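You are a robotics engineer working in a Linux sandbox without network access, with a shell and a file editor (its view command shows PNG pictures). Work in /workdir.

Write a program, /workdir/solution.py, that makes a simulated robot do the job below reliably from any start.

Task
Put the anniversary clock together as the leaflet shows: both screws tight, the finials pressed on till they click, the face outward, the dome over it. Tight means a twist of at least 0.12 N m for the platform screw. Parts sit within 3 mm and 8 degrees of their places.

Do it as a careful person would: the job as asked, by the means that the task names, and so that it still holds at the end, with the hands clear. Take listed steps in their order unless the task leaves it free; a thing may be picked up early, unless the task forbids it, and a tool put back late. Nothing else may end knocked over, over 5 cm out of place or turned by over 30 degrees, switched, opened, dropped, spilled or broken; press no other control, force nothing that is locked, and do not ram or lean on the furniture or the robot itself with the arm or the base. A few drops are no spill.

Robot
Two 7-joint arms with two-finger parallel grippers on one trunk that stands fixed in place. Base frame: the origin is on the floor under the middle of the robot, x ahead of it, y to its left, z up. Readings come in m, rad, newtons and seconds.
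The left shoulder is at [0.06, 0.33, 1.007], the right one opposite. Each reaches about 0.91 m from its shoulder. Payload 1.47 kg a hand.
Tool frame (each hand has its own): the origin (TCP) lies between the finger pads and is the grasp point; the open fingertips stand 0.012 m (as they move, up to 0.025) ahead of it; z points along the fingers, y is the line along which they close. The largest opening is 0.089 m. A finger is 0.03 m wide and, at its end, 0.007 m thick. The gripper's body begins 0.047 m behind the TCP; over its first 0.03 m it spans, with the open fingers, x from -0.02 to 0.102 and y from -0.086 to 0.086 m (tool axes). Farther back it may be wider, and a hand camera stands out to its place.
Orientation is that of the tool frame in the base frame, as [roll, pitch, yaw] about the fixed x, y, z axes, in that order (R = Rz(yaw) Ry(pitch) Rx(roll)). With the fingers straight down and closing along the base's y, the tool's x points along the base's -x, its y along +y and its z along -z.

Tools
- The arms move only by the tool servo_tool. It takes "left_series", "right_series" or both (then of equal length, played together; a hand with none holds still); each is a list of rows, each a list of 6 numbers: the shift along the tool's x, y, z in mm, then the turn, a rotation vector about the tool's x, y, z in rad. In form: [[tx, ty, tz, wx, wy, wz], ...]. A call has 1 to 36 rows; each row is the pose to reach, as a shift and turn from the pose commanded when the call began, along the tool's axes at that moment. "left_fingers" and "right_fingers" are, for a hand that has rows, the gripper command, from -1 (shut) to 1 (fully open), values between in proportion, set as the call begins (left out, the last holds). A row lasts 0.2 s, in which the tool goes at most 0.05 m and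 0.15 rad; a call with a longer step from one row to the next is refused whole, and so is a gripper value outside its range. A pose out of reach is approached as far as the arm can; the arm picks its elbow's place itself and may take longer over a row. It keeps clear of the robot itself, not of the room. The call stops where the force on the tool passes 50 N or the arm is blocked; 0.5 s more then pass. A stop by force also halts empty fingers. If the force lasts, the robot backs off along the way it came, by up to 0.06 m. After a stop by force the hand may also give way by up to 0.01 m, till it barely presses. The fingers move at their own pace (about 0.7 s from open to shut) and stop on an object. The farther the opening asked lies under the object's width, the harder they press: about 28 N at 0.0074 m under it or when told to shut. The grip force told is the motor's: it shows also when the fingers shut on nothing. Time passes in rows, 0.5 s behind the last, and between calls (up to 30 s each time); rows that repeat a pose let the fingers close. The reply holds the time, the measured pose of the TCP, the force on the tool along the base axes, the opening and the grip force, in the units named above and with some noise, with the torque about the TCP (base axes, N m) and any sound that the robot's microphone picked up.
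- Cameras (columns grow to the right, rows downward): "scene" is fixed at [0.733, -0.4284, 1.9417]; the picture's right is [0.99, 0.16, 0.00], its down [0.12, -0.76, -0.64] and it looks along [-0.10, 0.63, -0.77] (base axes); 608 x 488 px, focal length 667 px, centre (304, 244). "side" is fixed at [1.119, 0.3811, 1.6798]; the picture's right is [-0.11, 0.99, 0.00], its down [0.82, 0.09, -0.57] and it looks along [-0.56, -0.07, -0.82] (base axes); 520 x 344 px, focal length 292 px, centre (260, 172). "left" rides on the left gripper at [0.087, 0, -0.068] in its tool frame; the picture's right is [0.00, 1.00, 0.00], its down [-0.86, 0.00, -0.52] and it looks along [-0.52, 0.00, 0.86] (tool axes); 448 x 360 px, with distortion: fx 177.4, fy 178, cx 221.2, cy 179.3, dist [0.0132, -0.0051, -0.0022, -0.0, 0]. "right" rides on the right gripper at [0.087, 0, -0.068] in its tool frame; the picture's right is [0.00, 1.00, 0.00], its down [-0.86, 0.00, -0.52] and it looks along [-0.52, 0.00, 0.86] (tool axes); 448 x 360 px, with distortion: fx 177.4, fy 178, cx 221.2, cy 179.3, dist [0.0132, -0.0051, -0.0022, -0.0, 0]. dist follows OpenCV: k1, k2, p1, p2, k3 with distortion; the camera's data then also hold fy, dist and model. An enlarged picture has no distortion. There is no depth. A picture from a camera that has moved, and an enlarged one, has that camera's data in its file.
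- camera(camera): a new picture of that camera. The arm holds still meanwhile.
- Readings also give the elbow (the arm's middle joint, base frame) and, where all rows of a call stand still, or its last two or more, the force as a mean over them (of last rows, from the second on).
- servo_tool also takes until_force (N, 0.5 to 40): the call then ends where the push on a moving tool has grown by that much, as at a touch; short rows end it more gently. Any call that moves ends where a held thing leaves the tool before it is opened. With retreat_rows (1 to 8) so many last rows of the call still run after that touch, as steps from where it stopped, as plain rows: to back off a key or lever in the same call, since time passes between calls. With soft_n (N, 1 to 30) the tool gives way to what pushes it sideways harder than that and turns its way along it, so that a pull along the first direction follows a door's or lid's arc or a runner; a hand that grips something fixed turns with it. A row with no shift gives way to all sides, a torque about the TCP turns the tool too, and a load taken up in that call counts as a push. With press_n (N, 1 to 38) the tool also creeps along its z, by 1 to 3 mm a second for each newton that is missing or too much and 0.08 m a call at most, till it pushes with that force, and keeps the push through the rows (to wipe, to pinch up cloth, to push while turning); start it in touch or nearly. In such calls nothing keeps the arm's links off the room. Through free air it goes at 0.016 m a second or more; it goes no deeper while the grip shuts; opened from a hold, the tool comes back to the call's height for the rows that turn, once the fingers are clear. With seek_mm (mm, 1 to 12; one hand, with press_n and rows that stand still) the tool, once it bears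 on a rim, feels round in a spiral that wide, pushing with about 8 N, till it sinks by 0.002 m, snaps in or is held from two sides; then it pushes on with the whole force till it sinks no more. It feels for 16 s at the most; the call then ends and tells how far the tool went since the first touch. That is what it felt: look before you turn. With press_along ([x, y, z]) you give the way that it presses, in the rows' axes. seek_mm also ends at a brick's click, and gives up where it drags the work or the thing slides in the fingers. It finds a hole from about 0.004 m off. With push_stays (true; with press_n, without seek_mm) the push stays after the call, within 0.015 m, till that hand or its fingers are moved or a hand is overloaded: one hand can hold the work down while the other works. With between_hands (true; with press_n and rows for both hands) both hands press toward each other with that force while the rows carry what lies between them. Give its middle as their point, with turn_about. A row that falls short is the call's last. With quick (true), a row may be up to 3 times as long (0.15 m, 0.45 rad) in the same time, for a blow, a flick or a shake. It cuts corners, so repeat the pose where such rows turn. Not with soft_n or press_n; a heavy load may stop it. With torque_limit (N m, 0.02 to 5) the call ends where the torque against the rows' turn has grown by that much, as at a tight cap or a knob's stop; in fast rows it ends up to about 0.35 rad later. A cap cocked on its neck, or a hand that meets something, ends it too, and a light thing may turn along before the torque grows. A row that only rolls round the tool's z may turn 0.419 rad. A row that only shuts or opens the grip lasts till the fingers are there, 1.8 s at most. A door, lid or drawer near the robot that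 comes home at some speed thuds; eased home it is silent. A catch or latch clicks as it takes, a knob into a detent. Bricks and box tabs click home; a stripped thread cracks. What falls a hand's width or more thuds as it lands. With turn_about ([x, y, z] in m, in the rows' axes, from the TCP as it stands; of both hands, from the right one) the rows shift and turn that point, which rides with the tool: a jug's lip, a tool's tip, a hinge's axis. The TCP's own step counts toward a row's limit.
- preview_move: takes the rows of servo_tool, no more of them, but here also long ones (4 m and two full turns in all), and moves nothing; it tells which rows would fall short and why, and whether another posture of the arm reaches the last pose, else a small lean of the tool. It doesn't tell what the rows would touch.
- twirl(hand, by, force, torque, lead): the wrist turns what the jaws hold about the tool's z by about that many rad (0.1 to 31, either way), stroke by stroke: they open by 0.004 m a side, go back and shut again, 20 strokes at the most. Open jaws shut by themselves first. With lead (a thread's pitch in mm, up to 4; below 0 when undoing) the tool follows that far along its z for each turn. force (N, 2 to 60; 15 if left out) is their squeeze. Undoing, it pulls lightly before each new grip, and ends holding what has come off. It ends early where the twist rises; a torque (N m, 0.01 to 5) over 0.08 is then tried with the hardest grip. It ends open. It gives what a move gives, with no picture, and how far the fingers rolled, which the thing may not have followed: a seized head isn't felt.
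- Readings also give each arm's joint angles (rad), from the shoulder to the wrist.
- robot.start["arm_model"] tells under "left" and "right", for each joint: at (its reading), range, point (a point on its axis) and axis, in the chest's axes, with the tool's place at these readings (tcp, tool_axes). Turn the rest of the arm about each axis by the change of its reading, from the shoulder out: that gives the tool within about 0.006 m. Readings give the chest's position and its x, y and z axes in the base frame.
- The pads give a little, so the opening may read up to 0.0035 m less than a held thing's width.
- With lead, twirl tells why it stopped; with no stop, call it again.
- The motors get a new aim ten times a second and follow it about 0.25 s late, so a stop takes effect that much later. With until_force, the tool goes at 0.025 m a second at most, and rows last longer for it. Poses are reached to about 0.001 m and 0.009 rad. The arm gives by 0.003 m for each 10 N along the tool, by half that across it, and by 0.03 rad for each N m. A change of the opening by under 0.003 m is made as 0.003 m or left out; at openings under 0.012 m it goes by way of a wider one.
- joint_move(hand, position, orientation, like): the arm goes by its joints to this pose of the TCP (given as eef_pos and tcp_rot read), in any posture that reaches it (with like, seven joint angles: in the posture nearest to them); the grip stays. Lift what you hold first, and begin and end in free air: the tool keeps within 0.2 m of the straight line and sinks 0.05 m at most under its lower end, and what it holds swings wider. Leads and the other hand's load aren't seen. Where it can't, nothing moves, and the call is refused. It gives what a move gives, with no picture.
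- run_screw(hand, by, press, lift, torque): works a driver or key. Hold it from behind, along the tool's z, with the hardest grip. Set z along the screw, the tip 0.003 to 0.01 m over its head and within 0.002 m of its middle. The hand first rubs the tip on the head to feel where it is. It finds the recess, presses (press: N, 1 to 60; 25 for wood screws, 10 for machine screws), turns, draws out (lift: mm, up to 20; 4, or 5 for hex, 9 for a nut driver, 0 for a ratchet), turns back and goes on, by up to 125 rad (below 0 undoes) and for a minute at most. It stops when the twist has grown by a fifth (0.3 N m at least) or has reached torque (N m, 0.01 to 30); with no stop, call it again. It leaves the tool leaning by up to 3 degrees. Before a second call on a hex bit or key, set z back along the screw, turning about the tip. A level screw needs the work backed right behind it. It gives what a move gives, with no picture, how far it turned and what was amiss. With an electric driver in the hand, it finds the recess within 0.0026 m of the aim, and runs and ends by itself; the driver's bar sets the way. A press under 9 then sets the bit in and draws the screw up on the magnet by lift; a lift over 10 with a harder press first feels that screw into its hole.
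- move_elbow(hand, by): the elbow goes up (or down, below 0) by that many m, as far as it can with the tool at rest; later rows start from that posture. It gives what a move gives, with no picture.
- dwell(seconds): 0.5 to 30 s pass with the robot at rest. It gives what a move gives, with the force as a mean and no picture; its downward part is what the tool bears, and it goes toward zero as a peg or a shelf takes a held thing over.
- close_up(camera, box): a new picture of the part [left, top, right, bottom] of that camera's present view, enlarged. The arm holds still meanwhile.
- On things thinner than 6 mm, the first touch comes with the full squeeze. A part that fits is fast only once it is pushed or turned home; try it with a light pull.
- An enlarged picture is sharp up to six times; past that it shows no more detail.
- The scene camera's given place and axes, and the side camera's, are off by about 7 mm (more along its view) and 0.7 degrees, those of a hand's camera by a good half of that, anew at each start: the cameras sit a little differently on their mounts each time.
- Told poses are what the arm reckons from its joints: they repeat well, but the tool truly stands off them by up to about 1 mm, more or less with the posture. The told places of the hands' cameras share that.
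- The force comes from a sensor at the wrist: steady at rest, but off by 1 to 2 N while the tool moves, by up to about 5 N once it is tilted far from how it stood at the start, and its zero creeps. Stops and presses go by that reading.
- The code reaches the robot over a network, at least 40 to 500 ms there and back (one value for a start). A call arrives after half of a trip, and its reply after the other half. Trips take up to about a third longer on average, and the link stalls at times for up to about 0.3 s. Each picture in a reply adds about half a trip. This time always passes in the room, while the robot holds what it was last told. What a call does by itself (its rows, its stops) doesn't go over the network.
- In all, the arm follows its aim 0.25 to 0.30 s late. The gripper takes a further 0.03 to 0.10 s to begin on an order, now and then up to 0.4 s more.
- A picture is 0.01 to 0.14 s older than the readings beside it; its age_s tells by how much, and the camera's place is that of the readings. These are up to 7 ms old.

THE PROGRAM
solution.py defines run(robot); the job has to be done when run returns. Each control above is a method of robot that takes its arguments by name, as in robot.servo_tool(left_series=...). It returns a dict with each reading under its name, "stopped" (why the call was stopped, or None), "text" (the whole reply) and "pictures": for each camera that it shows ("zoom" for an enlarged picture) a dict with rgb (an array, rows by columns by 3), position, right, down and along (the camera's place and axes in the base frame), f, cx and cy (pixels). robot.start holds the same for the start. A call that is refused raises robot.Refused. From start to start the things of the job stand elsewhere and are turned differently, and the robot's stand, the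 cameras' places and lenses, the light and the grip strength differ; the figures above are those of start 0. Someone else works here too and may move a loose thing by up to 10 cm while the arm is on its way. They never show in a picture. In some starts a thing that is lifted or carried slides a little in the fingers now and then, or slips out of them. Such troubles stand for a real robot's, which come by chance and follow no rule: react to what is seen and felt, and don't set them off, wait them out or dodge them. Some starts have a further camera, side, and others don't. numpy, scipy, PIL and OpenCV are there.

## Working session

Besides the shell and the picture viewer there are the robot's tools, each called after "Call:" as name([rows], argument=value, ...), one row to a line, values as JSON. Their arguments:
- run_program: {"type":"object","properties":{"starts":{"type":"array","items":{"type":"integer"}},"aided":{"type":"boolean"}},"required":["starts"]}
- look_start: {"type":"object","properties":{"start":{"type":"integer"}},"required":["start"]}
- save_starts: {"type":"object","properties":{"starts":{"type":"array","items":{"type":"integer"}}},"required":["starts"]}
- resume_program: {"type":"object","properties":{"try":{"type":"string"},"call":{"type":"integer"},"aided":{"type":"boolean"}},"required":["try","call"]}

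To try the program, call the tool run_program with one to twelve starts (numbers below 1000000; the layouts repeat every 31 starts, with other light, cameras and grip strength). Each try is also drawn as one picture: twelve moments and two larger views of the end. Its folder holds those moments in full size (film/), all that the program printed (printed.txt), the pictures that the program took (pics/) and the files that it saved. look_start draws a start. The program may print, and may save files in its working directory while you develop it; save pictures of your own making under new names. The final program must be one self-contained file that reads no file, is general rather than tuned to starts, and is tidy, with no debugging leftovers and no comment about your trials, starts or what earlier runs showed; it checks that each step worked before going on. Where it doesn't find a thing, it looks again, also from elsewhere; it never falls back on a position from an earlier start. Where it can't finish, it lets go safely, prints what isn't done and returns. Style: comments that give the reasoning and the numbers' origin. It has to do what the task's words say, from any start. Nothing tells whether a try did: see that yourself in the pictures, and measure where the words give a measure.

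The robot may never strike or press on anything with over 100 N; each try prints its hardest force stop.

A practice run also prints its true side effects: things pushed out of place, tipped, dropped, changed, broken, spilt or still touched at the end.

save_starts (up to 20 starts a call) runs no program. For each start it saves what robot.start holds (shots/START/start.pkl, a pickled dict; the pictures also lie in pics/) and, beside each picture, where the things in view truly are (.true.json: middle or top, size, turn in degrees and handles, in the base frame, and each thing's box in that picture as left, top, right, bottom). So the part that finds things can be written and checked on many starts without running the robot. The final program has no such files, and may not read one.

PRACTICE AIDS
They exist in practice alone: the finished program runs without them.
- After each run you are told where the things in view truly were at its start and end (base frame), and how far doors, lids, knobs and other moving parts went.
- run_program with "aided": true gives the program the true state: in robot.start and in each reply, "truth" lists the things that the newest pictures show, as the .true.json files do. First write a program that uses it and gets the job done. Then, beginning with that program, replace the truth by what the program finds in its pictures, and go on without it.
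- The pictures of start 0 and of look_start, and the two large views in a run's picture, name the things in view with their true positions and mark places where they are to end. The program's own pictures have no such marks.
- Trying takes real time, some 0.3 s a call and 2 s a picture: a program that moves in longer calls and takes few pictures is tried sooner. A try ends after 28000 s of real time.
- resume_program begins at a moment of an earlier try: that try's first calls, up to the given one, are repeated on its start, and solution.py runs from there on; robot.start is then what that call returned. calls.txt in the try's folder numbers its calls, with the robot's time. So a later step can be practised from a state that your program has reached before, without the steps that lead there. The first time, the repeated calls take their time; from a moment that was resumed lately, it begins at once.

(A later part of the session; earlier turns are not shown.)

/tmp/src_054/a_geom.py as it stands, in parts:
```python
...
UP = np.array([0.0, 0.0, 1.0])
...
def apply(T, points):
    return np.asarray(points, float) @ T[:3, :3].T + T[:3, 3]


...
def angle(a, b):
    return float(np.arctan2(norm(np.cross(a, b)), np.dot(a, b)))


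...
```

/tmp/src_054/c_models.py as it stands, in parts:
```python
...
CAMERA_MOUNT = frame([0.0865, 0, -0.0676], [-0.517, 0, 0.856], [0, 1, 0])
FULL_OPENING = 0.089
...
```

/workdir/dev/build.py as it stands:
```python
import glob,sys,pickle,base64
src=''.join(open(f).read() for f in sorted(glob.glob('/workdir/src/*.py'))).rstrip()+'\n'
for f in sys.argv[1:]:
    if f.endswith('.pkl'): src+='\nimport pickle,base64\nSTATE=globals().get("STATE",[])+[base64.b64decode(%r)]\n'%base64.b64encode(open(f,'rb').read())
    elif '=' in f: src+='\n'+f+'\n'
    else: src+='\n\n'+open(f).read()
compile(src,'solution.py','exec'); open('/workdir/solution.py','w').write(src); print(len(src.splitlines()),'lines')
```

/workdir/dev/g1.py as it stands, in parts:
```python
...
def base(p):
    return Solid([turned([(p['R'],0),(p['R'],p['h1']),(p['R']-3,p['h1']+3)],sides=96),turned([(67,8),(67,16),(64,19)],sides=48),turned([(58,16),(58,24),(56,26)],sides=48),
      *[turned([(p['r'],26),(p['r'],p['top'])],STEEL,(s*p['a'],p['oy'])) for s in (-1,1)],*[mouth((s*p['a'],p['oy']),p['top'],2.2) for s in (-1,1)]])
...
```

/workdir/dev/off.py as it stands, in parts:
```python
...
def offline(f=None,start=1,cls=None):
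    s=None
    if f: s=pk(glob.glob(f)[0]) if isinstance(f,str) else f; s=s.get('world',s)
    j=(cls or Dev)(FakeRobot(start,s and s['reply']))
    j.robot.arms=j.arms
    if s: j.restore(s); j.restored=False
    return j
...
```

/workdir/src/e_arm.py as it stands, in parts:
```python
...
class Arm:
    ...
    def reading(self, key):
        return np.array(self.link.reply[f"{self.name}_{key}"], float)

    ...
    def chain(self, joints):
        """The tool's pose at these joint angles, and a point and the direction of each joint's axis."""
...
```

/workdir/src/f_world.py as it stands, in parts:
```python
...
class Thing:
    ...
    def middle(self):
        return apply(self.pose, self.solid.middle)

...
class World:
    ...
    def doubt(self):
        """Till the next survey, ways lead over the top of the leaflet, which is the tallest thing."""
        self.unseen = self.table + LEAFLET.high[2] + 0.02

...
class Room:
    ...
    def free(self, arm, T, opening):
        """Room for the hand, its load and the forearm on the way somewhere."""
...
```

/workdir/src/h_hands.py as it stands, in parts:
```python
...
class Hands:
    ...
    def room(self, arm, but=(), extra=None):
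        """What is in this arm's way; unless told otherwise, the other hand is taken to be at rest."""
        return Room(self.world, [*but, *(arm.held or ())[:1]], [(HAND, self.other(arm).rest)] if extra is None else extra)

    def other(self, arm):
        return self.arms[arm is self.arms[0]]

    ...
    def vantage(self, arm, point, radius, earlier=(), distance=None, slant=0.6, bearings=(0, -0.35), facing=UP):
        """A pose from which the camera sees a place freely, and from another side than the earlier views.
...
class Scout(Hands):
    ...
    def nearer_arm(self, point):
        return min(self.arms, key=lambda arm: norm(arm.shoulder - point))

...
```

```bash
cd /workdir; export OMP_NUM_THREADS=1 OPENBLAS_NUM_THREADS=1; df -h . | tail -1; du -sh runs; cat > /tmp/t.py <<'E'
import warnings; warnings.simplefilter('ignore')
exec(open('/workdir/dev/off.py').read()); VERBOSE=0
for s in (0,13,1,9):
    f=sorted(glob.glob('runs/038_start%d/s*.pkl'%s))[0]; j=offline(f,s); j.world.doubt()
    for k,al in enumerate((-.28,0,.28)):
        p=apply(j.world.centre,[al,.02,0]); arm=[j.arms[0],j.nearer_arm(p),j.arms[1]][k]; ea=[]
        for _ in range(4):
            T=j.vantage(arm,p,.02,ea[-2:],distance=.42,slant=.4,bearings=(-.25,)); C=T@CAMERA_MOUNT
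            class V: pose=C
            ea.append(V); print(s,k,arm.name,p.round(2),C[:3,3].round(2),'slant %.2f'%angle(C[:3,3]-p,UP),end=' | ')
        print()
    j.world.unseen=0; arm=j.other(j.nearer_arm(j.base.middle)); ea=[]
    for _ in range(3):
        T=j.vantage(arm,j.base.middle,.075,ea); C=T@CAMERA_MOUNT
        class V: pose=C
        ea.append(V); print('base',arm.name,j.base.middle.round(2),C[:3,3].round(2),end=' | ')
    print()
E
python /tmp/t.py 2>&1 | cut -c1-300; python dev/build.py dev/dbg.py KEEP=1 MAXT=5
```

```text
/dev/vda        252G   12G   70G  14% /
9.7G	runs
0 0 left [0.32 0.67 0.75] [0.47 0.6  1.13] slant 0.41 | 0 0 left [0.32 0.67 0.75] [0.21 0.8  1.13] slant 0.41 | 0 0 left [0.32 0.67 0.75] [0.35 0.44 1.1 ] slant 0.58 | 0 0 left [0.32 0.67 0.75] [0.47 0.6  1.13] slant 0.41 | 
0 1 left [0.52 0.48 0.75] [0.61 0.34 1.13] slant 0.41 | 0 1 left [0.52 0.48 0.75] [0.51 0.65 1.13] slant 0.41 | 0 1 left [0.52 0.48 0.75] [0.29 0.54 1.1 ] slant 0.59 | 0 1 left [0.52 0.48 0.75] [0.61 0.34 1.13] slant 0.41 | 
0 2 right [0.72 0.29 0.75] [0.67 0.17 1.15] slant 0.30 | 0 2 right [0.72 0.29 0.75] [0.4  0.34 1.16] slant 0.68 | 0 2 right [0.72 0.29 0.75] [0.51 0.04 1.16] slant 0.67 | 0 2 right [0.72 0.29 0.75] [0.67 0.17 1.15] slant 0.30 | 
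base right [0.45 0.39 0.79] [0.4  0.3  0.94] | base right [0.45 0.39 0.79] [0.54 0.31 0.94] | base right [0.45 0.39 0.79] [0.34 0.42 0.94] | 
13 0 left [0.3  0.68 0.75] [0.46 0.61 1.13] slant 0.41 | 13 0 left [0.3  0.68 0.75] [0.19 0.8  1.13] slant 0.41 | 13 0 left [0.3  0.68 0.75] [0.34 0.45 1.1 ] slant 0.58 | 13 0 left [0.3  0.68 0.75] [0.46 0.61 1.13] slant 0.41 | 
13 1 left [0.5  0.48 0.75] [0.59 0.34 1.13] slant 0.41 | 13 1 left [0.5  0.48 0.75] [0.49 0.65 1.13] slant 0.41 | 13 1 left [0.5  0.48 0.75] [0.36 0.3  1.1 ] slant 0.59 | 13 1 left [0.5  0.48 0.75] [0.59 0.34 1.13] slant 0.41 | 
13 2 right [0.71 0.28 0.75] [0.66 0.09 1.23] slant 0.40 | 13 2 right [0.71 0.28 0.75] [0.32 0.27 1.11] slant 0.81 | 13 2 right [0.71 0.28 0.75] [ 0.57 -0.04  1.14] slant 0.73 | 13 2 right [0.71 0.28 0.75] [0.66 0.09 1.23] slant 0.40 | 
base right [0.41 0.44 0.79] [0.37 0.35 0.94] | base right [0.41 0.44 0.79] [0.5  0.37 0.94] | base right [0.41 0.44 0.79] [0.3  0.46 0.94] | 
1 0 left [0.7  0.36 0.75] [0.75 0.21 1.13] slant 0.40 | 1 0 left [0.7  0.36 0.75] [0.73 0.53 1.13] slant 0.40 | 1 0 left [0.7  0.36 0.75] [0.5  0.27 1.11] slant 0.55 | 1 0 left [0.7  0.36 0.75] [0.75 0.21 1.13] slant 0.40 | 
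1 1 left [0.7  0.08 0.75] [ 0.62 -0.05  1.14] slant 0.37 | 1 1 left [0.7  0.08 0.75] [0.7  0.27 1.13] slant 0.45 | 1 1 left [0.7  0.08 0.75] [0.48 0.08 1.11] slant 0.55 | 1 1 left [0.7  0.08 0.75] [ 0.62 -0.05  1.14] slant 0.37 | 
1 2 right [ 0.7  -0.2   0.75] [ 0.71 -0.35  1.14] slant 0.37 | 1 2 right [ 0.7  -0.2   0.75] [ 0.6  -0.04  1.13] slant 0.45 | 1 2 right [ 0.7  -0.2   0.75] [ 0.54 -0.36  1.1 ] slant 0.59 | 1 2 right [ 0.7  -0.2   0.75] [ 0.77 -0.34  1.13] slant 0.40 | 
base right [0.6  0.03 0.79] [ 0.52 -0.03  0.94] | base right [0.6  0.03 0.79] [ 0.7  -0.01  0.94] | base right [0.6  0.03 0.79] [0.59 0.13 0.94] | 
9 0 left [0.7  0.37 0.75] [0.75 0.21 1.13] slant 0.40 | 9 0 left [0.7  0.37 0.75] [0.73 0.53 1.13] slant 0.40 | 9 0 left [0.7  0.37 0.75] [0.5  0.27 1.11] slant 0.55 | 9 0 left [0.7  0.37 0.75] [0.75 0.21 1.13] slant 0.40 | 
9 1 left [0.7  0.09 0.75] [0.73 0.23 1.14] slant 0.37 | 9 1 left [0.7  0.09 0.75] [0.59 0.09 1.15] slant 0.27 | 9 1 left [0.7  0.09 0.75] [0.75 0.3  1.11] slant 0.54 | 9 1 left [0.7  0.09 0.75] [0.67 0.05 1.17] slant 0.12 | 
9 2 right [ 0.7  -0.19  0.75] [ 0.71 -0.35  1.14] slant 0.37 | 9 2 right [ 0.7  -0.19  0.75] [ 0.6  -0.04  1.13] slant 0.45 | 9 2 right [ 0.7  -0.19  0.75] [ 0.54 -0.36  1.1 ] slant 0.59 | 9 2 right [ 0.7  -0.19  0.75] [ 0.77 -0.34  1.13] slant 0.40 | 
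base right [0.65 0.08 0.79] [0.56 0.02 0.94] | base right [0.65 0.08 0.79] [0.74 0.03 0.94] | base right [0.65 0.08 0.79] [0.63 0.18 0.94] | 
2964 lines
```

Call:
run_program(starts=[0,1,2,3,5,10,12,17])

```text
start 0: the program ran to its end; ended at 1761 s after 1301 calls; force stops 0; side effects: none; picture: runs/057_start0/film.png
truly, at the start (base frame, m): clock base middle [0.452, 0.395, 0.788], turned -159.0 degrees; pendulum middle [0.405, 0.609, 0.779], turned -142.0 degrees; pendulum weight middle [0.136, 0.75, 0.748], turned -90.0 degrees; pendulum weight middle [0.159, 0.628, 0.756], turned 125.0 degrees; pendulum weight middle [0.317, 0.529, 0.756], turned 62.0 degrees; pendulum weight middle [0.244, 0.596, 0.756], turned 95.0 degrees; pillar middle [0.205, 0.719, 0.781], turned -42.0 degrees; pillar middle [0.25, 0.679, 0.781], turned -42.0 degrees; platform middle [0.398, 0.774, 0.752], turned -13.0 degrees; clock movement middle [0.753, 0.24, 0.769], turned 140.0 degrees; clock face middle [0.398, 0.688, 0.776], turned -42.0 degrees; clear dome middle [0.877, 0.322, 0.843], turned 105.0 degrees; platform screw middle [0.802, 0.119, 0.744], turned 11.0 degrees; finial middle [0.759, 0.169, 0.754], turned -30.0 degrees; finial middle [0.714, 0.206, 0.754], turned 15.0 degrees; pendulum board middle [0.286, 0.674, 0.751], turned -42.0 degrees
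truly, at the end (base frame, m): clock base middle [0.448, 0.394, 0.788], turned -160.0 degrees; pendulum middle [0.448, 0.394, 0.797], turned -161.0 degrees; pendulum weight middle [0.428, 0.404, 0.784], turned -93.0 degrees; pendulum weight middle [0.458, 0.414, 0.784], turned 143.0 degrees; pendulum weight middle [0.468, 0.384, 0.784], turned -114.0 degrees; pendulum weight middle [0.438, 0.374, 0.784], turned 40.0 degrees; pillar middle [0.488, 0.408, 0.798], turned -109.0 degrees; pillar middle [0.409, 0.38, 0.798], turned -105.0 degrees; platform middle [0.449, 0.394, 0.837], turned -160.0 degrees; clock movement middle [0.447, 0.397, 0.857], turned -162.0 degrees; clock face middle [0.445, 0.406, 0.867], turned -162.0 degrees; clear dome middle [0.448, 0.395, 0.854], turned 160.0 degrees; platform screw middle [0.488, 0.408, 0.836], turned -55.0 degrees; platform screw middle [0.409, 0.38, 0.836], turned 44.0 degrees; finial middle [0.433, 0.387, 0.889], turned -112.0 degrees; finial middle [0.465, 0.397, 0.889], turned 133.0 degrees
While trying to tighten the screws: the base is not where it was.
While trying to fit the dome (1 to go): the base is not where it was.
The clock is put together.
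calls 1301 t 1761 real 2898

start 1: the program ran to its end; ended at 835 s after 798 calls; force stops 0; side effects: none; picture: runs/057_start1/film.png
truly, at the start (base frame, m): clock base middle [0.605, 0.03, 0.788], turned 75.0 degrees; pendulum middle [0.699, 0.225, 0.771], turned -103.0 degrees; pendulum weight middle [0.554, 0.402, 0.756], turned 38.0 degrees; pendulum weight middle [0.556, 0.458, 0.756], turned -72.0 degrees; pendulum weight middle [0.644, 0.371, 0.756], turned -66.0 degrees; pendulum weight middle [0.685, 0.451, 0.756], turned -96.0 degrees; pillar middle [0.66, 0.48, 0.781], turned -90.0 degrees; pillar middle [0.66, 0.42, 0.781], turned -90.0 degrees; platform middle [0.751, 0.485, 0.762], turned -68.0 degrees; clock movement middle [0.659, -0.34, 0.769], turned 31.0 degrees; clock face middle [0.765, 0.315, 0.776], turned -90.0 degrees; clear dome middle [0.721, -0.163, 0.845], turned -113.0 degrees; platform screw middle [0.58, -0.229, 0.752], turned 109.0 degrees; platform screw middle [0.539, -0.291, 0.744], turned 162.0 degrees; finial middle [0.8, -0.317, 0.754], turned -61.0 degrees; finial middle [0.868, -0.168, 0.746], turned 114.0 degrees
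truly, at the end (base frame, m): clock base middle [0.605, 0.03, 0.788], turned 75.0 degrees; pendulum middle [0.605, 0.03, 0.797], turned -105.0 degrees; pendulum weight middle [0.617, 0.01, 0.784], turned -68.0 degrees; pendulum weight middle [0.594, 0.049, 0.784], turned -103.0 degrees; pendulum weight middle [0.586, 0.018, 0.784], turned -68.0 degrees; pendulum weight middle [0.625, 0.041, 0.784], turned -123.0 degrees; pillar middle [0.68, 0.443, 0.755], turned 21.0 degrees; pillar middle [0.595, -0.011, 0.798], turned -134.0 degrees; platform middle [0.751, 0.482, 0.762], turned -67.0 degrees; clock movement middle [0.659, -0.34, 0.769], turned 31.0 degrees; clock face middle [0.769, 0.312, 0.776], turned -89.0 degrees; clear dome middle [0.721, -0.163, 0.845], turned -113.0 degrees; platform screw middle [0.58, -0.229, 0.752], turned 109.0 degrees; platform screw middle [0.539, -0.291, 0.744], turned 162.0 degrees; finial middle [0.8, -0.317, 0.754], turned -61.0 degrees; finial middle [0.868, -0.168, 0.746], turned 114.0 degrees
While trying to fit the pillar (1 to go): the pillar slipped out of the left hand.
While trying to fit the pillar (1 to go): the fingers met something on their way to the pillar.
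While trying to fit the pillar (1 to go): the fingers met something on their way to the pillar.
While trying to fit the pillar (1 to go): the pillar slipped out of the left hand.
While trying to fit the pillar (1 to go): the fingers met something on their way to the pillar.
Not done: fit the pillar (1 to go); fit the platform (1 to go); fit the screw (2 to go); tighten the screws; fit the movement (1 to go); fit the finial (2 to go); fit the face (1 to go); fit the dome (1 to go).
calls 798 t 835 real 1241

start 2: the program ran to its end; ended at 520 s after 430 calls; force stops 0; side effects: none; picture: runs/057_start2/film.png
truly, at the start (base frame, m): clock base middle [0.605, 0.125, 0.788], turned -167.0 degrees; pendulum middle [0.798, 0.242, 0.771], turned 49.0 degrees; pendulum weight middle [0.608, 0.402, 0.756], turned 30.0 degrees; pendulum weight middle [0.548, 0.302, 0.756], turned 14.0 degrees; pendulum weight middle [0.671, 0.522, 0.756], turned -28.0 degrees; pendulum weight middle [0.56, 0.435, 0.756], turned -85.0 degrees; pillar middle [0.681, 0.485, 0.781], turned -104.0 degrees; pillar middle [0.667, 0.427, 0.781], turned -104.0 degrees; platform middle [0.768, 0.385, 0.764], turned -160.0 degrees; clock movement middle [0.646, -0.249, 0.769], turned -172.0 degrees; clock face middle [0.744, 0.3, 0.776], turned -104.0 degrees; clear dome middle [0.786, -0.238, 0.845], turned -4.0 degrees; platform screw middle [0.689, -0.109, 0.752], turned 61.0 degrees; platform screw middle [0.579, -0.091, 0.744], turned 170.0 degrees; finial middle [0.664, -0.326, 0.754], turned 1.0 degrees; finial middle [0.596, -0.222, 0.754], turned 2.0 degrees
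truly, at the end (base frame, m): clock base middle [0.605, 0.125, 0.788], turned -167.0 degrees; pendulum middle [0.624, -0.01, 0.754], turned -22.0 degrees; pendulum weight middle [0.608, 0.402, 0.756], turned 30.0 degrees; pendulum weight middle [0.548, 0.302, 0.756], turned 14.0 degrees; pendulum weight middle [0.671, 0.522, 0.756], turned -28.0 degrees; pendulum weight middle [0.56, 0.435, 0.756], turned -85.0 degrees; pillar middle [0.681, 0.485, 0.781], turned -104.0 degrees; pillar middle [0.667, 0.427, 0.781], turned -104.0 degrees; platform middle [0.768, 0.385, 0.764], turned -160.0 degrees; clock movement middle [0.646, -0.249, 0.769], turned -172.0 degrees; clock face middle [0.744, 0.3, 0.776], turned -104.0 degrees; clear dome middle [0.786, -0.238, 0.845], turned -4.0 degrees; platform screw middle [0.689, -0.109, 0.752], turned 61.0 degrees; platform screw middle [0.579, -0.091, 0.744], turned 170.0 degrees; finial middle [0.664, -0.326, 0.754], turned 1.0 degrees; finial middle [0.596, -0.222, 0.754], turned 2.0 degrees
While trying to fit the pendulum (1 to go): the pendulum slipped out of the left hand.
While trying to fit the pendulum (1 to go): the pendulum slipped out of the left hand.
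Not done: fit the pendulum (1 to go); fit the weight (4 to go); fit the pillar (2 to go); fit the platform (1 to go); fit the screw (2 to go); tighten the screws; fit the movement (1 to go); fit the finial (2 to go); fit the face (1 to go); fit the dome (1 to go).
calls 430 t 520 real 861

start 3: the program ran to its end; ended at 1295 s after 947 calls; force stops 0; side effects: none; picture: runs/057_start3/film.png
truly, at the start (base frame, m): clock base middle [0.602, 0.036, 0.788], turned 95.0 degrees; pendulum middle [0.716, 0.316, 0.778], turned -89.0 degrees; pendulum weight middle [0.628, 0.452, 0.756], turned 88.0 degrees; pendulum weight middle [0.536, 0.377, 0.748], turned -177.0 degrees; pendulum weight middle [0.643, 0.51, 0.756], turned 87.0 degrees; pendulum weight middle [0.621, 0.344, 0.756], turned 115.0 degrees; pillar middle [0.66, 0.48, 0.781], turned -90.0 degrees; pillar middle [0.66, 0.42, 0.781], turned -90.0 degrees; platform middle [0.762, 0.474, 0.764], turned 139.0 degrees; clock movement middle [0.731, -0.342, 0.769], turned -12.0 degrees; clock face middle [0.765, 0.315, 0.776], turned -90.0 degrees; clear dome middle [0.766, -0.178, 0.845], turned 151.0 degrees; platform screw middle [0.576, -0.088, 0.752], turned -141.0 degrees; platform screw middle [0.58, -0.312, 0.752], turned 108.0 degrees; finial middle [0.757, -0.297, 0.754], turned 97.0 degrees; finial middle [0.644, -0.245, 0.754], turned -58.0 degrees
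truly, at the end (base frame, m): clock base middle [0.602, 0.036, 0.788], turned 95.0 degrees; pendulum middle [0.602, 0.036, 0.797], turned -82.0 degrees; pendulum weight middle [0.585, 0.049, 0.784], turned 71.0 degrees; pendulum weight middle [0.589, 0.018, 0.784], turned -170.0 degrees; pendulum weight middle [0.616, 0.054, 0.784], turned 35.0 degrees; pendulum weight middle [0.62, 0.022, 0.784], turned 122.0 degrees; pillar middle [0.599, 0.078, 0.798], turned -128.0 degrees; pillar middle [0.606, -0.006, 0.798], turned -112.0 degrees; platform middle [0.602, 0.036, 0.837], turned -85.0 degrees; clock movement middle [0.731, -0.342, 0.769], turned -12.0 degrees; clock face middle [0.765, 0.315, 0.776], turned -90.0 degrees; clear dome middle [0.766, -0.178, 0.845], turned 151.0 degrees; platform screw middle [0.599, 0.078, 0.836], turned -147.0 degrees; finial middle [0.757, -0.297, 0.754], turned 97.0 degrees; finial middle [0.644, -0.245, 0.754], turned -58.0 degrees
While trying to fit the weight (4 to go): the weight is not where it was.
While trying to fit the weight (2 to go): the weight slipped out of the left hand.
While trying to fit the screw (1 to go): no hand can take the screw as it lay.
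While trying to fit the screw (1 to go): the screw is not where it was.
While trying to fit the screw (1 to go): the screw is not where it was.
Not done: fit the screw (1 to go); tighten the screws; fit the movement (1 to go); fit the finial (2 to go); fit the face (1 to go); fit the dome (1 to go).
calls 947 t 1295 real 1922

start 5: the program ran to its end; ended at 2339 s after 1799 calls; force stops 1, the hardest at 158 N; side effects: ck finial0 on the floor; picture: runs/057_start5/film.png
truly, at the start (base frame, m): clock base middle [0.642, 0.078, 0.788], turned -54.0 degrees; pendulum middle [0.793, 0.23, 0.771], turned 54.0 degrees; pendulum weight middle [0.627, 0.522, 0.756], turned 162.0 degrees; pendulum weight middle [0.554, 0.24, 0.748], turned -17.0 degrees; pendulum weight middle [0.558, 0.522, 0.756], turned 21.0 degrees; pendulum weight middle [0.58, 0.37, 0.756], turned -42.0 degrees; pillar middle [0.647, 0.493, 0.781], turned -88.0 degrees; pillar middle [0.649, 0.433, 0.781], turned -88.0 degrees; platform middle [0.818, 0.452, 0.752], turned -133.0 degrees; clock movement middle [0.807, -0.34, 0.769], turned 92.0 degrees; clock face middle [0.757, 0.331, 0.776], turned -88.0 degrees; clear dome middle [0.725, -0.185, 0.845], turned -90.0 degrees; platform screw middle [0.542, -0.329, 0.744], turned -109.0 degrees; platform screw middle [0.632, -0.152, 0.752], turned 31.0 degrees; finial middle [0.584, -0.34, 0.754], turned 155.0 degrees; finial middle [0.748, -0.285, 0.754], turned 73.0 degrees
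truly, at the end (base frame, m): clock base middle [0.603, 0.071, 0.788], turned -85.0 degrees; pendulum middle [0.603, 0.071, 0.797], turned 5.0 degrees; pendulum weight middle [0.617, 0.088, 0.784], turned 102.0 degrees; pendulum weight middle [0.588, 0.053, 0.784], turned -56.0 degrees; pendulum weight middle [0.585, 0.085, 0.784], turned -89.0 degrees; pendulum weight middle [0.62, 0.056, 0.784], turned 41.0 degrees; pillar middle [0.607, 0.029, 0.798], turned -146.0 degrees; pillar middle [0.599, 0.113, 0.798], turned -131.0 degrees; platform middle [0.603, 0.07, 0.837], turned 96.0 degrees; clock movement middle [0.6, 0.07, 0.857], turned -84.0 degrees; clock face middle [0.757, 0.331, 0.776], turned -88.0 degrees; clear dome middle [0.781, -0.011, 0.837], turned -79.0 degrees; platform screw middle [0.607, 0.029, 0.836], turned -113.0 degrees; platform screw middle [0.599, 0.113, 0.836], turned 42.0 degrees; finial middle [0.788, 0.336, 0.006], turned 106.0 degrees; finial middle [0.749, -0.285, 0.754], turned -14.0 degrees
While trying to fit the weight (4 to go): the left arm stopped: stopped (left hand): the force on the tool passed its limit at 158 N (the readings are from after the stop); the commanded pose is now the measured one.
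While trying to tighten the screws: the screw does not get tight.
While trying to fit the finial (2 to go): the finial does not go onto its place.
While trying to fit the finial (2 to go): the finial's place is not where it was.
While trying to fit the finial (2 to go): the finial's place is not where it was.
Not done: fit the finial (2 to go); fit the face (1 to go); fit the dome (1 to go).
calls 1799 t 2339 real 4310

start 10: the program ran to its end; ended at 2053 s after 1295 calls; force stops 0; side effects: none; picture: runs/057_start10/film.png
truly, at the start (base frame, m): clock base middle [0.597, 0.064, 0.788], turned -109.0 degrees; pendulum middle [0.699, 0.258, 0.779], turned 80.0 degrees; pendulum weight middle [0.569, 0.24, 0.748], turned -85.0 degrees; pendulum weight middle [0.558, 0.389, 0.756], turned 5.0 degrees; pendulum weight middle [0.575, 0.295, 0.756], turned -134.0 degrees; pendulum weight middle [0.688, 0.495, 0.756], turned -180.0 degrees; pillar middle [0.66, 0.48, 0.781], turned -90.0 degrees; pillar middle [0.66, 0.42, 0.781], turned -90.0 degrees; platform middle [0.691, 0.341, 0.758], turned 151.0 degrees; clock movement middle [0.858, -0.238, 0.761], turned 114.0 degrees; clock face middle [0.765, 0.315, 0.776], turned -90.0 degrees; clear dome middle [0.722, -0.182, 0.845], turned -91.0 degrees; platform screw middle [0.668, -0.074, 0.745], turned 74.0 degrees; platform screw middle [0.678, -0.346, 0.752], turned -124.0 degrees; finial middle [0.775, -0.273, 0.754], turned 172.0 degrees; finial middle [0.689, -0.297, 0.754], turned 3.0 degrees
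truly, at the end (base frame, m): clock base middle [0.596, 0.066, 0.788], turned -109.0 degrees; pendulum middle [0.596, 0.067, 0.797], turned 71.0 degrees; pendulum weight middle [0.576, 0.057, 0.784], turned -169.0 degrees; pendulum weight middle [0.616, 0.077, 0.784], turned -157.0 degrees; pendulum weight middle [0.606, 0.047, 0.784], turned 110.0 degrees; pendulum weight middle [0.586, 0.087, 0.784], turned -107.0 degrees; pillar middle [0.61, 0.106, 0.798], turned -126.0 degrees; pillar middle [0.582, 0.027, 0.798], turned -138.0 degrees; platform middle [0.596, 0.067, 0.837], turned 71.0 degrees; clock movement middle [0.593, 0.067, 0.857], turned -109.0 degrees; clock face middle [0.584, 0.071, 0.867], turned -109.0 degrees; clear dome middle [0.597, 0.065, 0.854], turned -60.0 degrees; platform screw middle [0.609, 0.106, 0.836], turned -133.0 degrees; platform screw middle [0.582, 0.026, 0.836], turned -102.0 degrees; finial middle [0.592, 0.05, 0.889], turned -51.0 degrees; finial middle [0.604, 0.082, 0.889], turned 165.0 degrees
While trying to fit the weight (3 to go): the weight is not where it was.
While trying to fit the dome (1 to go): the base is not where it was.
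The clock is put together.
calls 1295 t 2053 real 3301

start 12: the program ran to its end; ended at 1100 s after 924 calls; force stops 0; side effects: none; picture: runs/057_start12/film.png
truly, at the start (base frame, m): clock base middle [0.656, 0.072, 0.788], turned 108.0 degrees; pendulum middle [0.666, 0.274, 0.779], turned 1.0 degrees; pendulum weight middle [0.563, 0.277, 0.756], turned 69.0 degrees; pendulum weight middle [0.687, 0.539, 0.748], turned 51.0 degrees; pendulum weight middle [0.537, 0.497, 0.748], turned -53.0 degrees; pendulum weight middle [0.65, 0.363, 0.756], turned 74.0 degrees; pillar middle [0.66, 0.48, 0.781], turned -90.0 degrees; pillar middle [0.66, 0.42, 0.781], turned -90.0 degrees; platform middle [0.813, 0.461, 0.757], turned -160.0 degrees; clock movement middle [0.67, -0.308, 0.769], turned 163.0 degrees; clock face middle [0.765, 0.315, 0.776], turned -90.0 degrees; clear dome middle [0.772, -0.165, 0.845], turned -166.0 degrees; platform screw middle [0.568, -0.073, 0.744], turned -169.0 degrees; platform screw middle [0.667, -0.076, 0.744], turned -32.0 degrees; finial middle [0.671, -0.24, 0.754], turned 60.0 degrees; finial middle [0.74, -0.3, 0.754], turned -100.0 degrees
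truly, at the end (base frame, m): clock base middle [0.656, 0.072, 0.788], turned 108.0 degrees; pendulum middle [0.655, 0.071, 0.797], turned 16.0 degrees; pendulum weight middle [0.636, 0.082, 0.784], turned 78.0 degrees; pendulum weight middle [0.645, 0.051, 0.784], turned 144.0 degrees; pendulum weight middle [0.666, 0.091, 0.784], turned 134.0 degrees; pendulum weight middle [0.675, 0.06, 0.784], turned 123.0 degrees; pillar middle [0.669, 0.032, 0.798], turned -135.0 degrees; pillar middle [0.642, 0.111, 0.798], turned -131.0 degrees; platform middle [0.657, 0.455, 0.754], turned 149.0 degrees; clock movement middle [0.67, -0.308, 0.769], turned 163.0 degrees; clock face middle [0.766, 0.302, 0.776], turned -93.0 degrees; clear dome middle [0.772, -0.165, 0.845], turned -166.0 degrees; platform screw middle [0.568, -0.073, 0.744], turned -169.0 degrees; platform screw middle [0.667, -0.076, 0.744], turned -32.0 degrees; finial middle [0.671, -0.24, 0.754], turned 60.0 degrees; finial middle [0.74, -0.3, 0.754], turned -100.0 degrees
While trying to fit the pendulum (1 to go): the pendulum is not where it was.
While trying to fit the platform (1 to go): the platform slipped out of the left hand.
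While trying to fit the platform (1 to go): the platform is not where it was.
While trying to fit the platform (1 to go): the fingers met something on their way to the platform.
While trying to fit the platform (1 to go): the fingers met something on their way to the platform.
Not done: fit the platform (1 to go); fit the screw (2 to go); tighten the screws; fit the movement (1 to go); fit the finial (2 to go); fit the face (1 to go); fit the dome (1 to go).
calls 924 t 1100 real 1504

start 17: the program ran to its end; ended at 1998 s after 1569 calls; force stops 0; side effects: none; picture: runs/057_start17/film.png
truly, at the start (base frame, m): clock base middle [0.649, 0.085, 0.788], turned -135.0 degrees; pendulum middle [0.761, 0.234, 0.771], turned -44.0 degrees; pendulum weight middle [0.551, 0.492, 0.756], turned -77.0 degrees; pendulum weight middle [0.71, 0.56, 0.748], turned 5.0 degrees; pendulum weight middle [0.654, 0.374, 0.756], turned 155.0 degrees; pendulum weight middle [0.62, 0.285, 0.756], turned 127.0 degrees; pillar middle [0.653, 0.49, 0.781], turned -88.0 degrees; pillar middle [0.655, 0.43, 0.781], turned -88.0 degrees; platform middle [0.826, 0.388, 0.75], turned 98.0 degrees; clock movement middle [0.87, -0.294, 0.761], turned 125.0 degrees; clock face middle [0.764, 0.328, 0.776], turned -88.0 degrees; clear dome middle [0.749, -0.155, 0.845], turned -125.0 degrees; platform screw middle [0.544, -0.099, 0.744], turned 67.0 degrees; platform screw middle [0.578, -0.365, 0.744], turned -77.0 degrees; finial middle [0.684, -0.323, 0.754], turned 71.0 degrees; finial middle [0.763, -0.289, 0.754], turned 152.0 degrees
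truly, at the end (base frame, m): clock base middle [0.649, 0.081, 0.788], turned -137.0 degrees; pendulum middle [0.649, 0.081, 0.797], turned -49.0 degrees; pendulum weight middle [0.65, 0.104, 0.784], turned -156.0 degrees; pendulum weight middle [0.626, 0.083, 0.784], turned 163.0 degrees; pendulum weight middle [0.671, 0.08, 0.784], turned 135.0 degrees; pendulum weight middle [0.648, 0.059, 0.784], turned 44.0 degrees; pillar middle [0.679, 0.11, 0.798], turned -40.0 degrees; pillar middle [0.618, 0.052, 0.798], turned -119.0 degrees; platform middle [0.649, 0.081, 0.837], turned 44.0 degrees; clock movement middle [0.647, 0.084, 0.857], turned -138.0 degrees; clock face middle [0.641, 0.091, 0.867], turned -138.0 degrees; clear dome middle [0.648, 0.08, 0.854], turned -107.0 degrees; platform screw middle [0.618, 0.052, 0.836], turned -32.0 degrees; platform screw middle [0.679, 0.11, 0.836], turned 162.0 degrees; finial middle [0.663, 0.091, 0.889], turned 137.0 degrees; finial middle [0.638, 0.069, 0.889], turned -113.0 degrees
While trying to fit the platform (1 to go): the platform is not where it was.
While trying to fit the movement (1 to go): the fingers closed to 52.4 mm on the movement.
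While trying to fit the movement (1 to go): the fingers closed to 52.0 mm on the movement.
While trying to fit the movement (1 to go): the fingers closed to 52.4 mm on the movement.
The clock is put together.
calls 1569 t 1998 real 3140
```

```bash
cd /workdir; mkdir -p /tmp/src_057; cp src/*.py /tmp/src_057; grep -n -B14 -A22 "158 N" runs/057_start5/log.txt | grep -v "^[0-9]*-      " | cut -c1-230 | head -50
```

```text
47-#142 t=119 plan pendulum left 0.0112 left 0.3588 direct [ -11.65    0.     61.41 1620.22 2424.83  213.31]
48-   #143 jm left dt 2.1 dq 0.47 dp 0.04 miss 0.02 0.6 [ 0.1  0.9  0.   1.2  0.   0.8 -0.1]  
49-#146 t=122 last look pendulum [793.4 229.2 771.6] tilt 0.0 0.7843 0.7772
50-#149 t=127 grip pendulum 0.0129 0.0127 [ 0.18  0.2   0.14 -0.96  7.02 -3.  ]
51-   #152 jm left dt 1.6 dq 0.64 dp 0.21 miss 0.01 0.5 [ 0.4  0.5  0.   1.8  0.   0.6 -0.2]  
52-#155 t=133 in hand pendulum [642.1  77.1 815.2] tilt 0.8 0.558 [-0.01  0.04 -0.36  0.9  10.86 -1.27]
53-#157 t=133 host base [642.3  77.9 787.5] tilt 0.0 0.8743 [  0.18  -0.23  -0.04  -0.12   0.18 -13.17]
54-#158 t=135 line up [-0.03 -0.41 -0.39]
55-#159 t=137 line up [-0.03 -0.31  0.41]
56-#160 t=138 line up [-0.33 -0.11  0.01]
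57-#161 t=141 lowered True [ 0.29 -0.21  1.22] [ 0.2 -0.1  0.5]
58-#165 t=144 confirm pendulum [642.   77.8 796.5] tilt 0.4 0.5984 [ 0.49 -0.28  0.06 -5.87 -5.94 -3.18]
59-#165 t=144 step fit the weight (4 to go)
60-#165 t=144 plan weight right 0.6743 left 2.0831 direct [   -5.05     0.      27.83    -0.   -2617.99    -0.  ]
61:   #166 jm left dt 11.3 dq 0.52 dp 0.19 miss 0.46 114.3 [ 0.5  0.3 -0.2  2.3 -0.4  0.5 -0.1] stopped (left hand): the force on the tool passed its limit at 158 N (the readings are from after the stop); the commanded pose is now
62:TROUBLE the left arm stopped: stopped (left hand): the force on the tool passed its limit at 158 N (the readings are from after the stop); the commanded pose is now the measured one ['work', 'bring', 'take', 'examine', 'look', 
63-#168 t=158 step fit the weight (4 to go)
64-   #170 jm left dt 1.8 dq 0.82 dp 0.08 miss 0.02 0.8 [0.1 0.3 0.1 1.4 0.2 1.2 0.6]  
65-   #184 jm left dt 4.3 dq 0.88 dp 0.14 miss 0.04 0.8 [ 0.6  0.3 -0.1  1.4 -0.2  1.2 -0.3]  
66-   #198 jm left dt 4.4 dq 0.28 dp 0.22 miss 0.01 1.6 [ 0.3  0.4 -0.1  1.2 -0.2  1.4 -0.2]  
67-   #212 jm left dt 4.2 dq 0.70 dp 0.20 miss 0.03 0.3 [-0.4  0.4  0.1  1.2  0.2  1.4  0.2]  
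68-   #226 jm left dt 4.0 dq 0.58 dp 0.26 miss 0.10 1.1 [-0.3 -0.2  0.   1.5  0.   1.8  0. ]  
69-   #228 jm right dt 1.6 dq 0.65 dp 0.26 miss 0.03 0.7 [-0.   0.2  0.1  1.6  0.2  1.1  0.6]  
70-   #242 jm right dt 5.2 dq 1.60 dp 0.15 miss 0.03 0.7 [ 0.5  0.2 -0.1  1.6 -0.2  1.1 -1. ]  
71-#255 t=193 survey table 0.7398 
--
255-   #550 jm right dt 3.1 dq 0.02 dp 0.01 miss 0.02 0.3 [0.  0.3 0.  2.2 0.  0.7 0. ]  
256-#552 t=624 last look screw [ 542.1 -329.   744.9] tilt 0.0 0.7259 0.7565
257-#555 t=629 grip screw 0.0123 0.0125 [-0.27  0.49 -0.24  0.63  2.   -4.  ]
258-   #558 jm right dt 2.5 dq 0.84 dp 0.34 miss 0.03 2.2 [ 0.6  0.4  0.   1.7 -0.   1.   0.1]  
259-#561 t=637 in hand screw [621.7  39.8 852.1] tilt 0.1 0.8632 [-0.24  0.05 -0.73  0.14  0.41  0.  ]
260-#563 t=637 host base [611.9  79.4 787.7] tilt 0.1 0.907 [ 0.38  0.04  0.19 -0.27 -0.06  0.01]
261-#565 t=637 mark bit [621.6  38.3 835.3] tilt 0.1 0.8448 [-0.38 -0.29 -0.  ]
262-#566 t=640 line up [-0.21  0.45  0.72]
263-#567 t=641 line up [-0.04 -0.17  0.5 ]
264-#568 t=643 stood True [-0.42  0.09  4.5 ] [-0.3 -0.5 -0.1]
265-#570 t=646 step run down screw 1
266-   #571 jm right dt 2.4 dq 1.32 dp 0.02 miss 0.04 0.3 [ 0.6  0.8  0.   1.1 -0.   1.2 -1.2]  
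267-#574 t=653 platform at True 0.7372 0.0163 [-0.1 -0.1  0.4]
268-#576 t=656 head 0.0089 [-0.36 -0.83  3.88] [-0.2 -0.4  1.9]
269:   #577 twirl {'hand': 'right', 'by': 6.283185307179586, 'lead': 0.8, 'force': 20, 'torque': 0.05} -> {'stopped': None, 't': 674.6, 'stops so far': '1, the hardest at 158 N', 'fingers rolled': 6.283, 'strokes': 3}
270-#577 t=675 twirled None 0.0149 [-0.66 -0.03  3.38] 1.9107
271:   #578 twirl {'hand': 'right', 'by': 6.283185307179586, 'lead': 0.8, 'force': 20, 'torque': 0.05} -> {'stopped': None, 't': 700.6, 'stops so far': '1, the hardest at 158 N', 'fingers rolled': 6.283, 'strokes': 3}
272-#578 t=701 twirled None 0.0149 [-0.56 -0.53  2.88] 1.9069
273:   #579 twirl {'hand': 'right', 'by': 6.283185307179586, 'lead': 0.8, 'force': 20, 'torque': 0.05} -> {'stopped': 'the grip shut on nothing', 't': 728.9, 'stops so far': '1, the hardest at 158 N', 'fingers rolled': 4.189, 'str
274-#579 t=729 twirled the grip shut on nothing 0.0 [-0.56  1.07  4.68] -0.1874
275-#581 t=732 step fit the screw (1 to go)
276-#581 t=732 plan screw left 1.2887 left 3.6665 direct [  -11.5      0.      26.53    -0.   -3141.59    -0.  ]
277-   #582 jm right dt 2.9 dq 0.94 dp 0.53 miss 0.00 0.7 [-0.1 -0.2 -0.   1.5  0.   1.8  0. ]  
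278-   #584 jm left dt 2.6 dq 0.82 dp 0.35 miss 0.13 1.1 [ 0.5 -0.  -0.   2.  -0.3  1.2  0.3]  
```

```bash
cd /workdir; export OMP_NUM_THREADS=1; cat dev/ql.py; python dev/ql.py 057_start5 163 168; grep -h " jm " runs/057_*/log.txt | awk '{print $5, $7, $9}' | awk '$1>3.2 && $2<1' | sort -n | tail -25 | tr '\n' '|'; grep -i "^166\|^165\|^167" runs/057_start5/calls.txt | cut -c1-400
```

```text
import pickle,numpy as np,sys
np.set_printoptions(suppress=True,precision=2,linewidth=200)
Q=pickle.load(open('runs/%s/q.pkl'%sys.argv[1],'rb'))
for n,h,k,rows,a,b in Q:
    if int(sys.argv[2])<=n<=int(sys.argv[3]): print(n,h,k,rows and len(rows),rows and np.round(rows[-1],2),(np.array(b[0])*1000).round(1),np.round(b[2],2))
163 left servo_tool 4 [ 10.21  -0.   -38.68   0.     0.     0.  ] [639.2  80.1 868.3] [ 0.37  0.48  0.04  1.78  0.04  0.63 -0.19]
166 left joint_move None None [598.1 144.9 843.6] [ 0.43  0.36 -0.08  2.01 -0.17  0.58 -0.13]
167 left servo_tool 1 [0. 0. 0. 0. 0. 0.] [598.4 145.6 844. ] [ 0.44  0.36 -0.08  2.01 -0.18  0.58 -0.13]
168 left servo_tool 6 [  6.32   0.   -39.5    0.     0.     0.  ] [594.2 135.2 884.4] [ 0.44  0.29 -0.07  1.98 -0.17  0.67 -0.13]
11.7 0.85 0.06|11.8 0.63 0.02|11.8 0.89 0.07|11.9 0.12 0.00|12.0 0.64 0.39|12.5 0.90 0.07|12.7 0.87 0.06|13.4 0.64 0.40|13.4 0.97 0.32|13.5 0.68 0.36|15.2 0.69 0.29|15.3 0.98 0.32|15.6 0.49 0.02|16.3 0.67 0.44|17.4 0.65 0.25|17.7 0.64 0.39|17.8 0.64 0.40|18.1 0.98 0.32|18.7 0.97 0.31|19.5 0.67 0.44|19.7 0.98 0.32|20.7 0.63 0.39|22.9 0.67 0.24|25.0 0.99 0.32|33.7 0.84 0.28|165 144.2 s close_up
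166 155.2 s joint_move
167 156.0 s servo_tool
1650 2196.7 s close_up
1651 2196.9 s close_up
1652 2197.1 s close_up
1653 2197.3 s close_up
1654 2197.5 s close_up
1655 2197.7 s close_up
1656 2197.9 s close_up
1657 2198.1 s close_up
1658 2198.3 s close_up
1659 2198.5 s close_up
1660 2198.7 s close_up
1661 2203.8 s joint_move
1662 2204.7 s servo_tool
1663 2204.8 s close_up
1664 2205.0 s close_up
1665 2205.2 s close_up
1666 2205.4 s close_up
1667 2205.6 s close_up
1668 2205.8 s close_up
1669 2206.0 s close_up
1670 2206.2 s close_up
1671 2206.4 s close_up
1672 2206.5 s close_up
1673 2206.7 s close_up
1674 2206.9 s close_up
1675 2211.9 s joint_move
1676 2212.7 s servo_tool
1677 2212.9 s close_up
1678 2213.1 s close_up
1679 2213.2 s close_up
```

```bash
cd /workdir; sed -n 1,3p runs/057_start5/calls.txt | cut -c1-200; grep -n "joint_move" runs/057_start5/calls.txt | sed -n 14,22p | cut -c1-420; ls runs/057_start5/film | head -20
```

```text
1 1.4 s servo_tool
2 5.3 s joint_move
3 6.2 s servo_tool
116:116 88.7 s joint_move
118:118 91.6 s joint_move
119:119 93.8 s joint_move
122:122 98.1 s joint_move
126:126 101.8 s joint_move
127:127 103.2 s joint_move
131:131 107.8 s joint_move
133:133 110.9 s joint_move
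134:134 113.0 s joint_move
00_0s.png
01_43s.png
02_104s.png
03_193s.png
04_332s.png
05_516s.png
06_768s.png
07_979s.png
08_1204s.png
09_1565s.png
10_1942s.png
11_2339s.png
```

```bash
cd /workdir; export OMP_NUM_THREADS=1; grep -n "def hand_boxes" -A22 src/c_models.py; cat > /tmp/t.py <<'E'
import warnings; warnings.simplefilter('ignore')
exec(open('/workdir/dev/off.py').read()); VERBOSE=0
j=offline('runs/057_start5/s0165*.pkl',5); arm=j.arms[0]; room=j.room(arm)
a=arm.reading('joint angles'); b=np.array([0.5,0.3,-0.2,2.3,-0.4,0.5,-0.1]); print(arm.opening)
for s in np.linspace(0,1,11):
    T=arm.chain(a+(b-a)*s)[0]; print((T[:3,3]*1000).round(),'%.1f %.1f'%(1000*room.free(arm,T,FULL_OPENING),1000*room.free(arm,T,arm.opening)))
E
python /tmp/t.py
```

```text
144:def hand_boxes(opening, gap=None):
145-    """Low and high corners of boxes round the hand's +y half; the fingers come first.
146-
147-    With gap, the fingers' boxes cover all openings from that one up.
148-    """
149-    h, tip = opening / 2 / MM, fingertip(opening if gap is None else gap) / MM
150-    inner = h if gap is None else gap / 2 / MM
151-    return np.array([
152-        [(-FINGER_HALF, inner, tip - 41), (FINGER_HALF, h + 7, tip)],
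153-        [(-8, inner, tip - 41), (8, h + 14, tip - 8.7)],
154-        [(-15, inner, tip - 70), (15, h + 20, tip - 39)],
155-        [(-14, h + 20, tip - 75), (14, h + 36, tip - 50)],
156-        [(-9, h + 36, -100), (9, h + 53, tip - 60)],
157-        [(-28, -54, -100), (34, 54, -47)],          # body
158-        [(-42, -54, -290), (42, 54, -100)],         # body and wrist
159-        [(-59, -19, -125), (-28, 19, -80)],         # connector
160-        [(66, -26, -78), (105, 26, -55)],           # camera
161-        [(66, -26, -102), (118, 26, -72)],
162-        [(34, -14, -130), (90, 14, -85)]]) * MM     # its bracket
163-
164-
165-# What one hand has to leave to the other; the robot stops by itself before their bodies meet.
166-HAND = Solid([block(16, 60, (-47, 25)), block((-75, 135), 105, (-150, -40)), block(75, 75, (-320, -150))], spacing=15 * MM)
0.0168
[639.  80. 867.] 20.0 16.5
[629.  95. 857.] 20.0 0.5
[619. 109. 847.] 20.0 -0.7
[609. 124. 837.] 20.0 -6.7
[597. 139. 828.] 20.0 6.6
[586. 153. 819.] 20.0 20.0
[574. 167. 811.] 20.0 20.0
[561. 181. 803.] 20.0 20.0
[547. 194. 795.] 14.1 14.1
[533. 207. 788.] 16.3 14.3
[519. 219. 781.] 15.9 10.5
```

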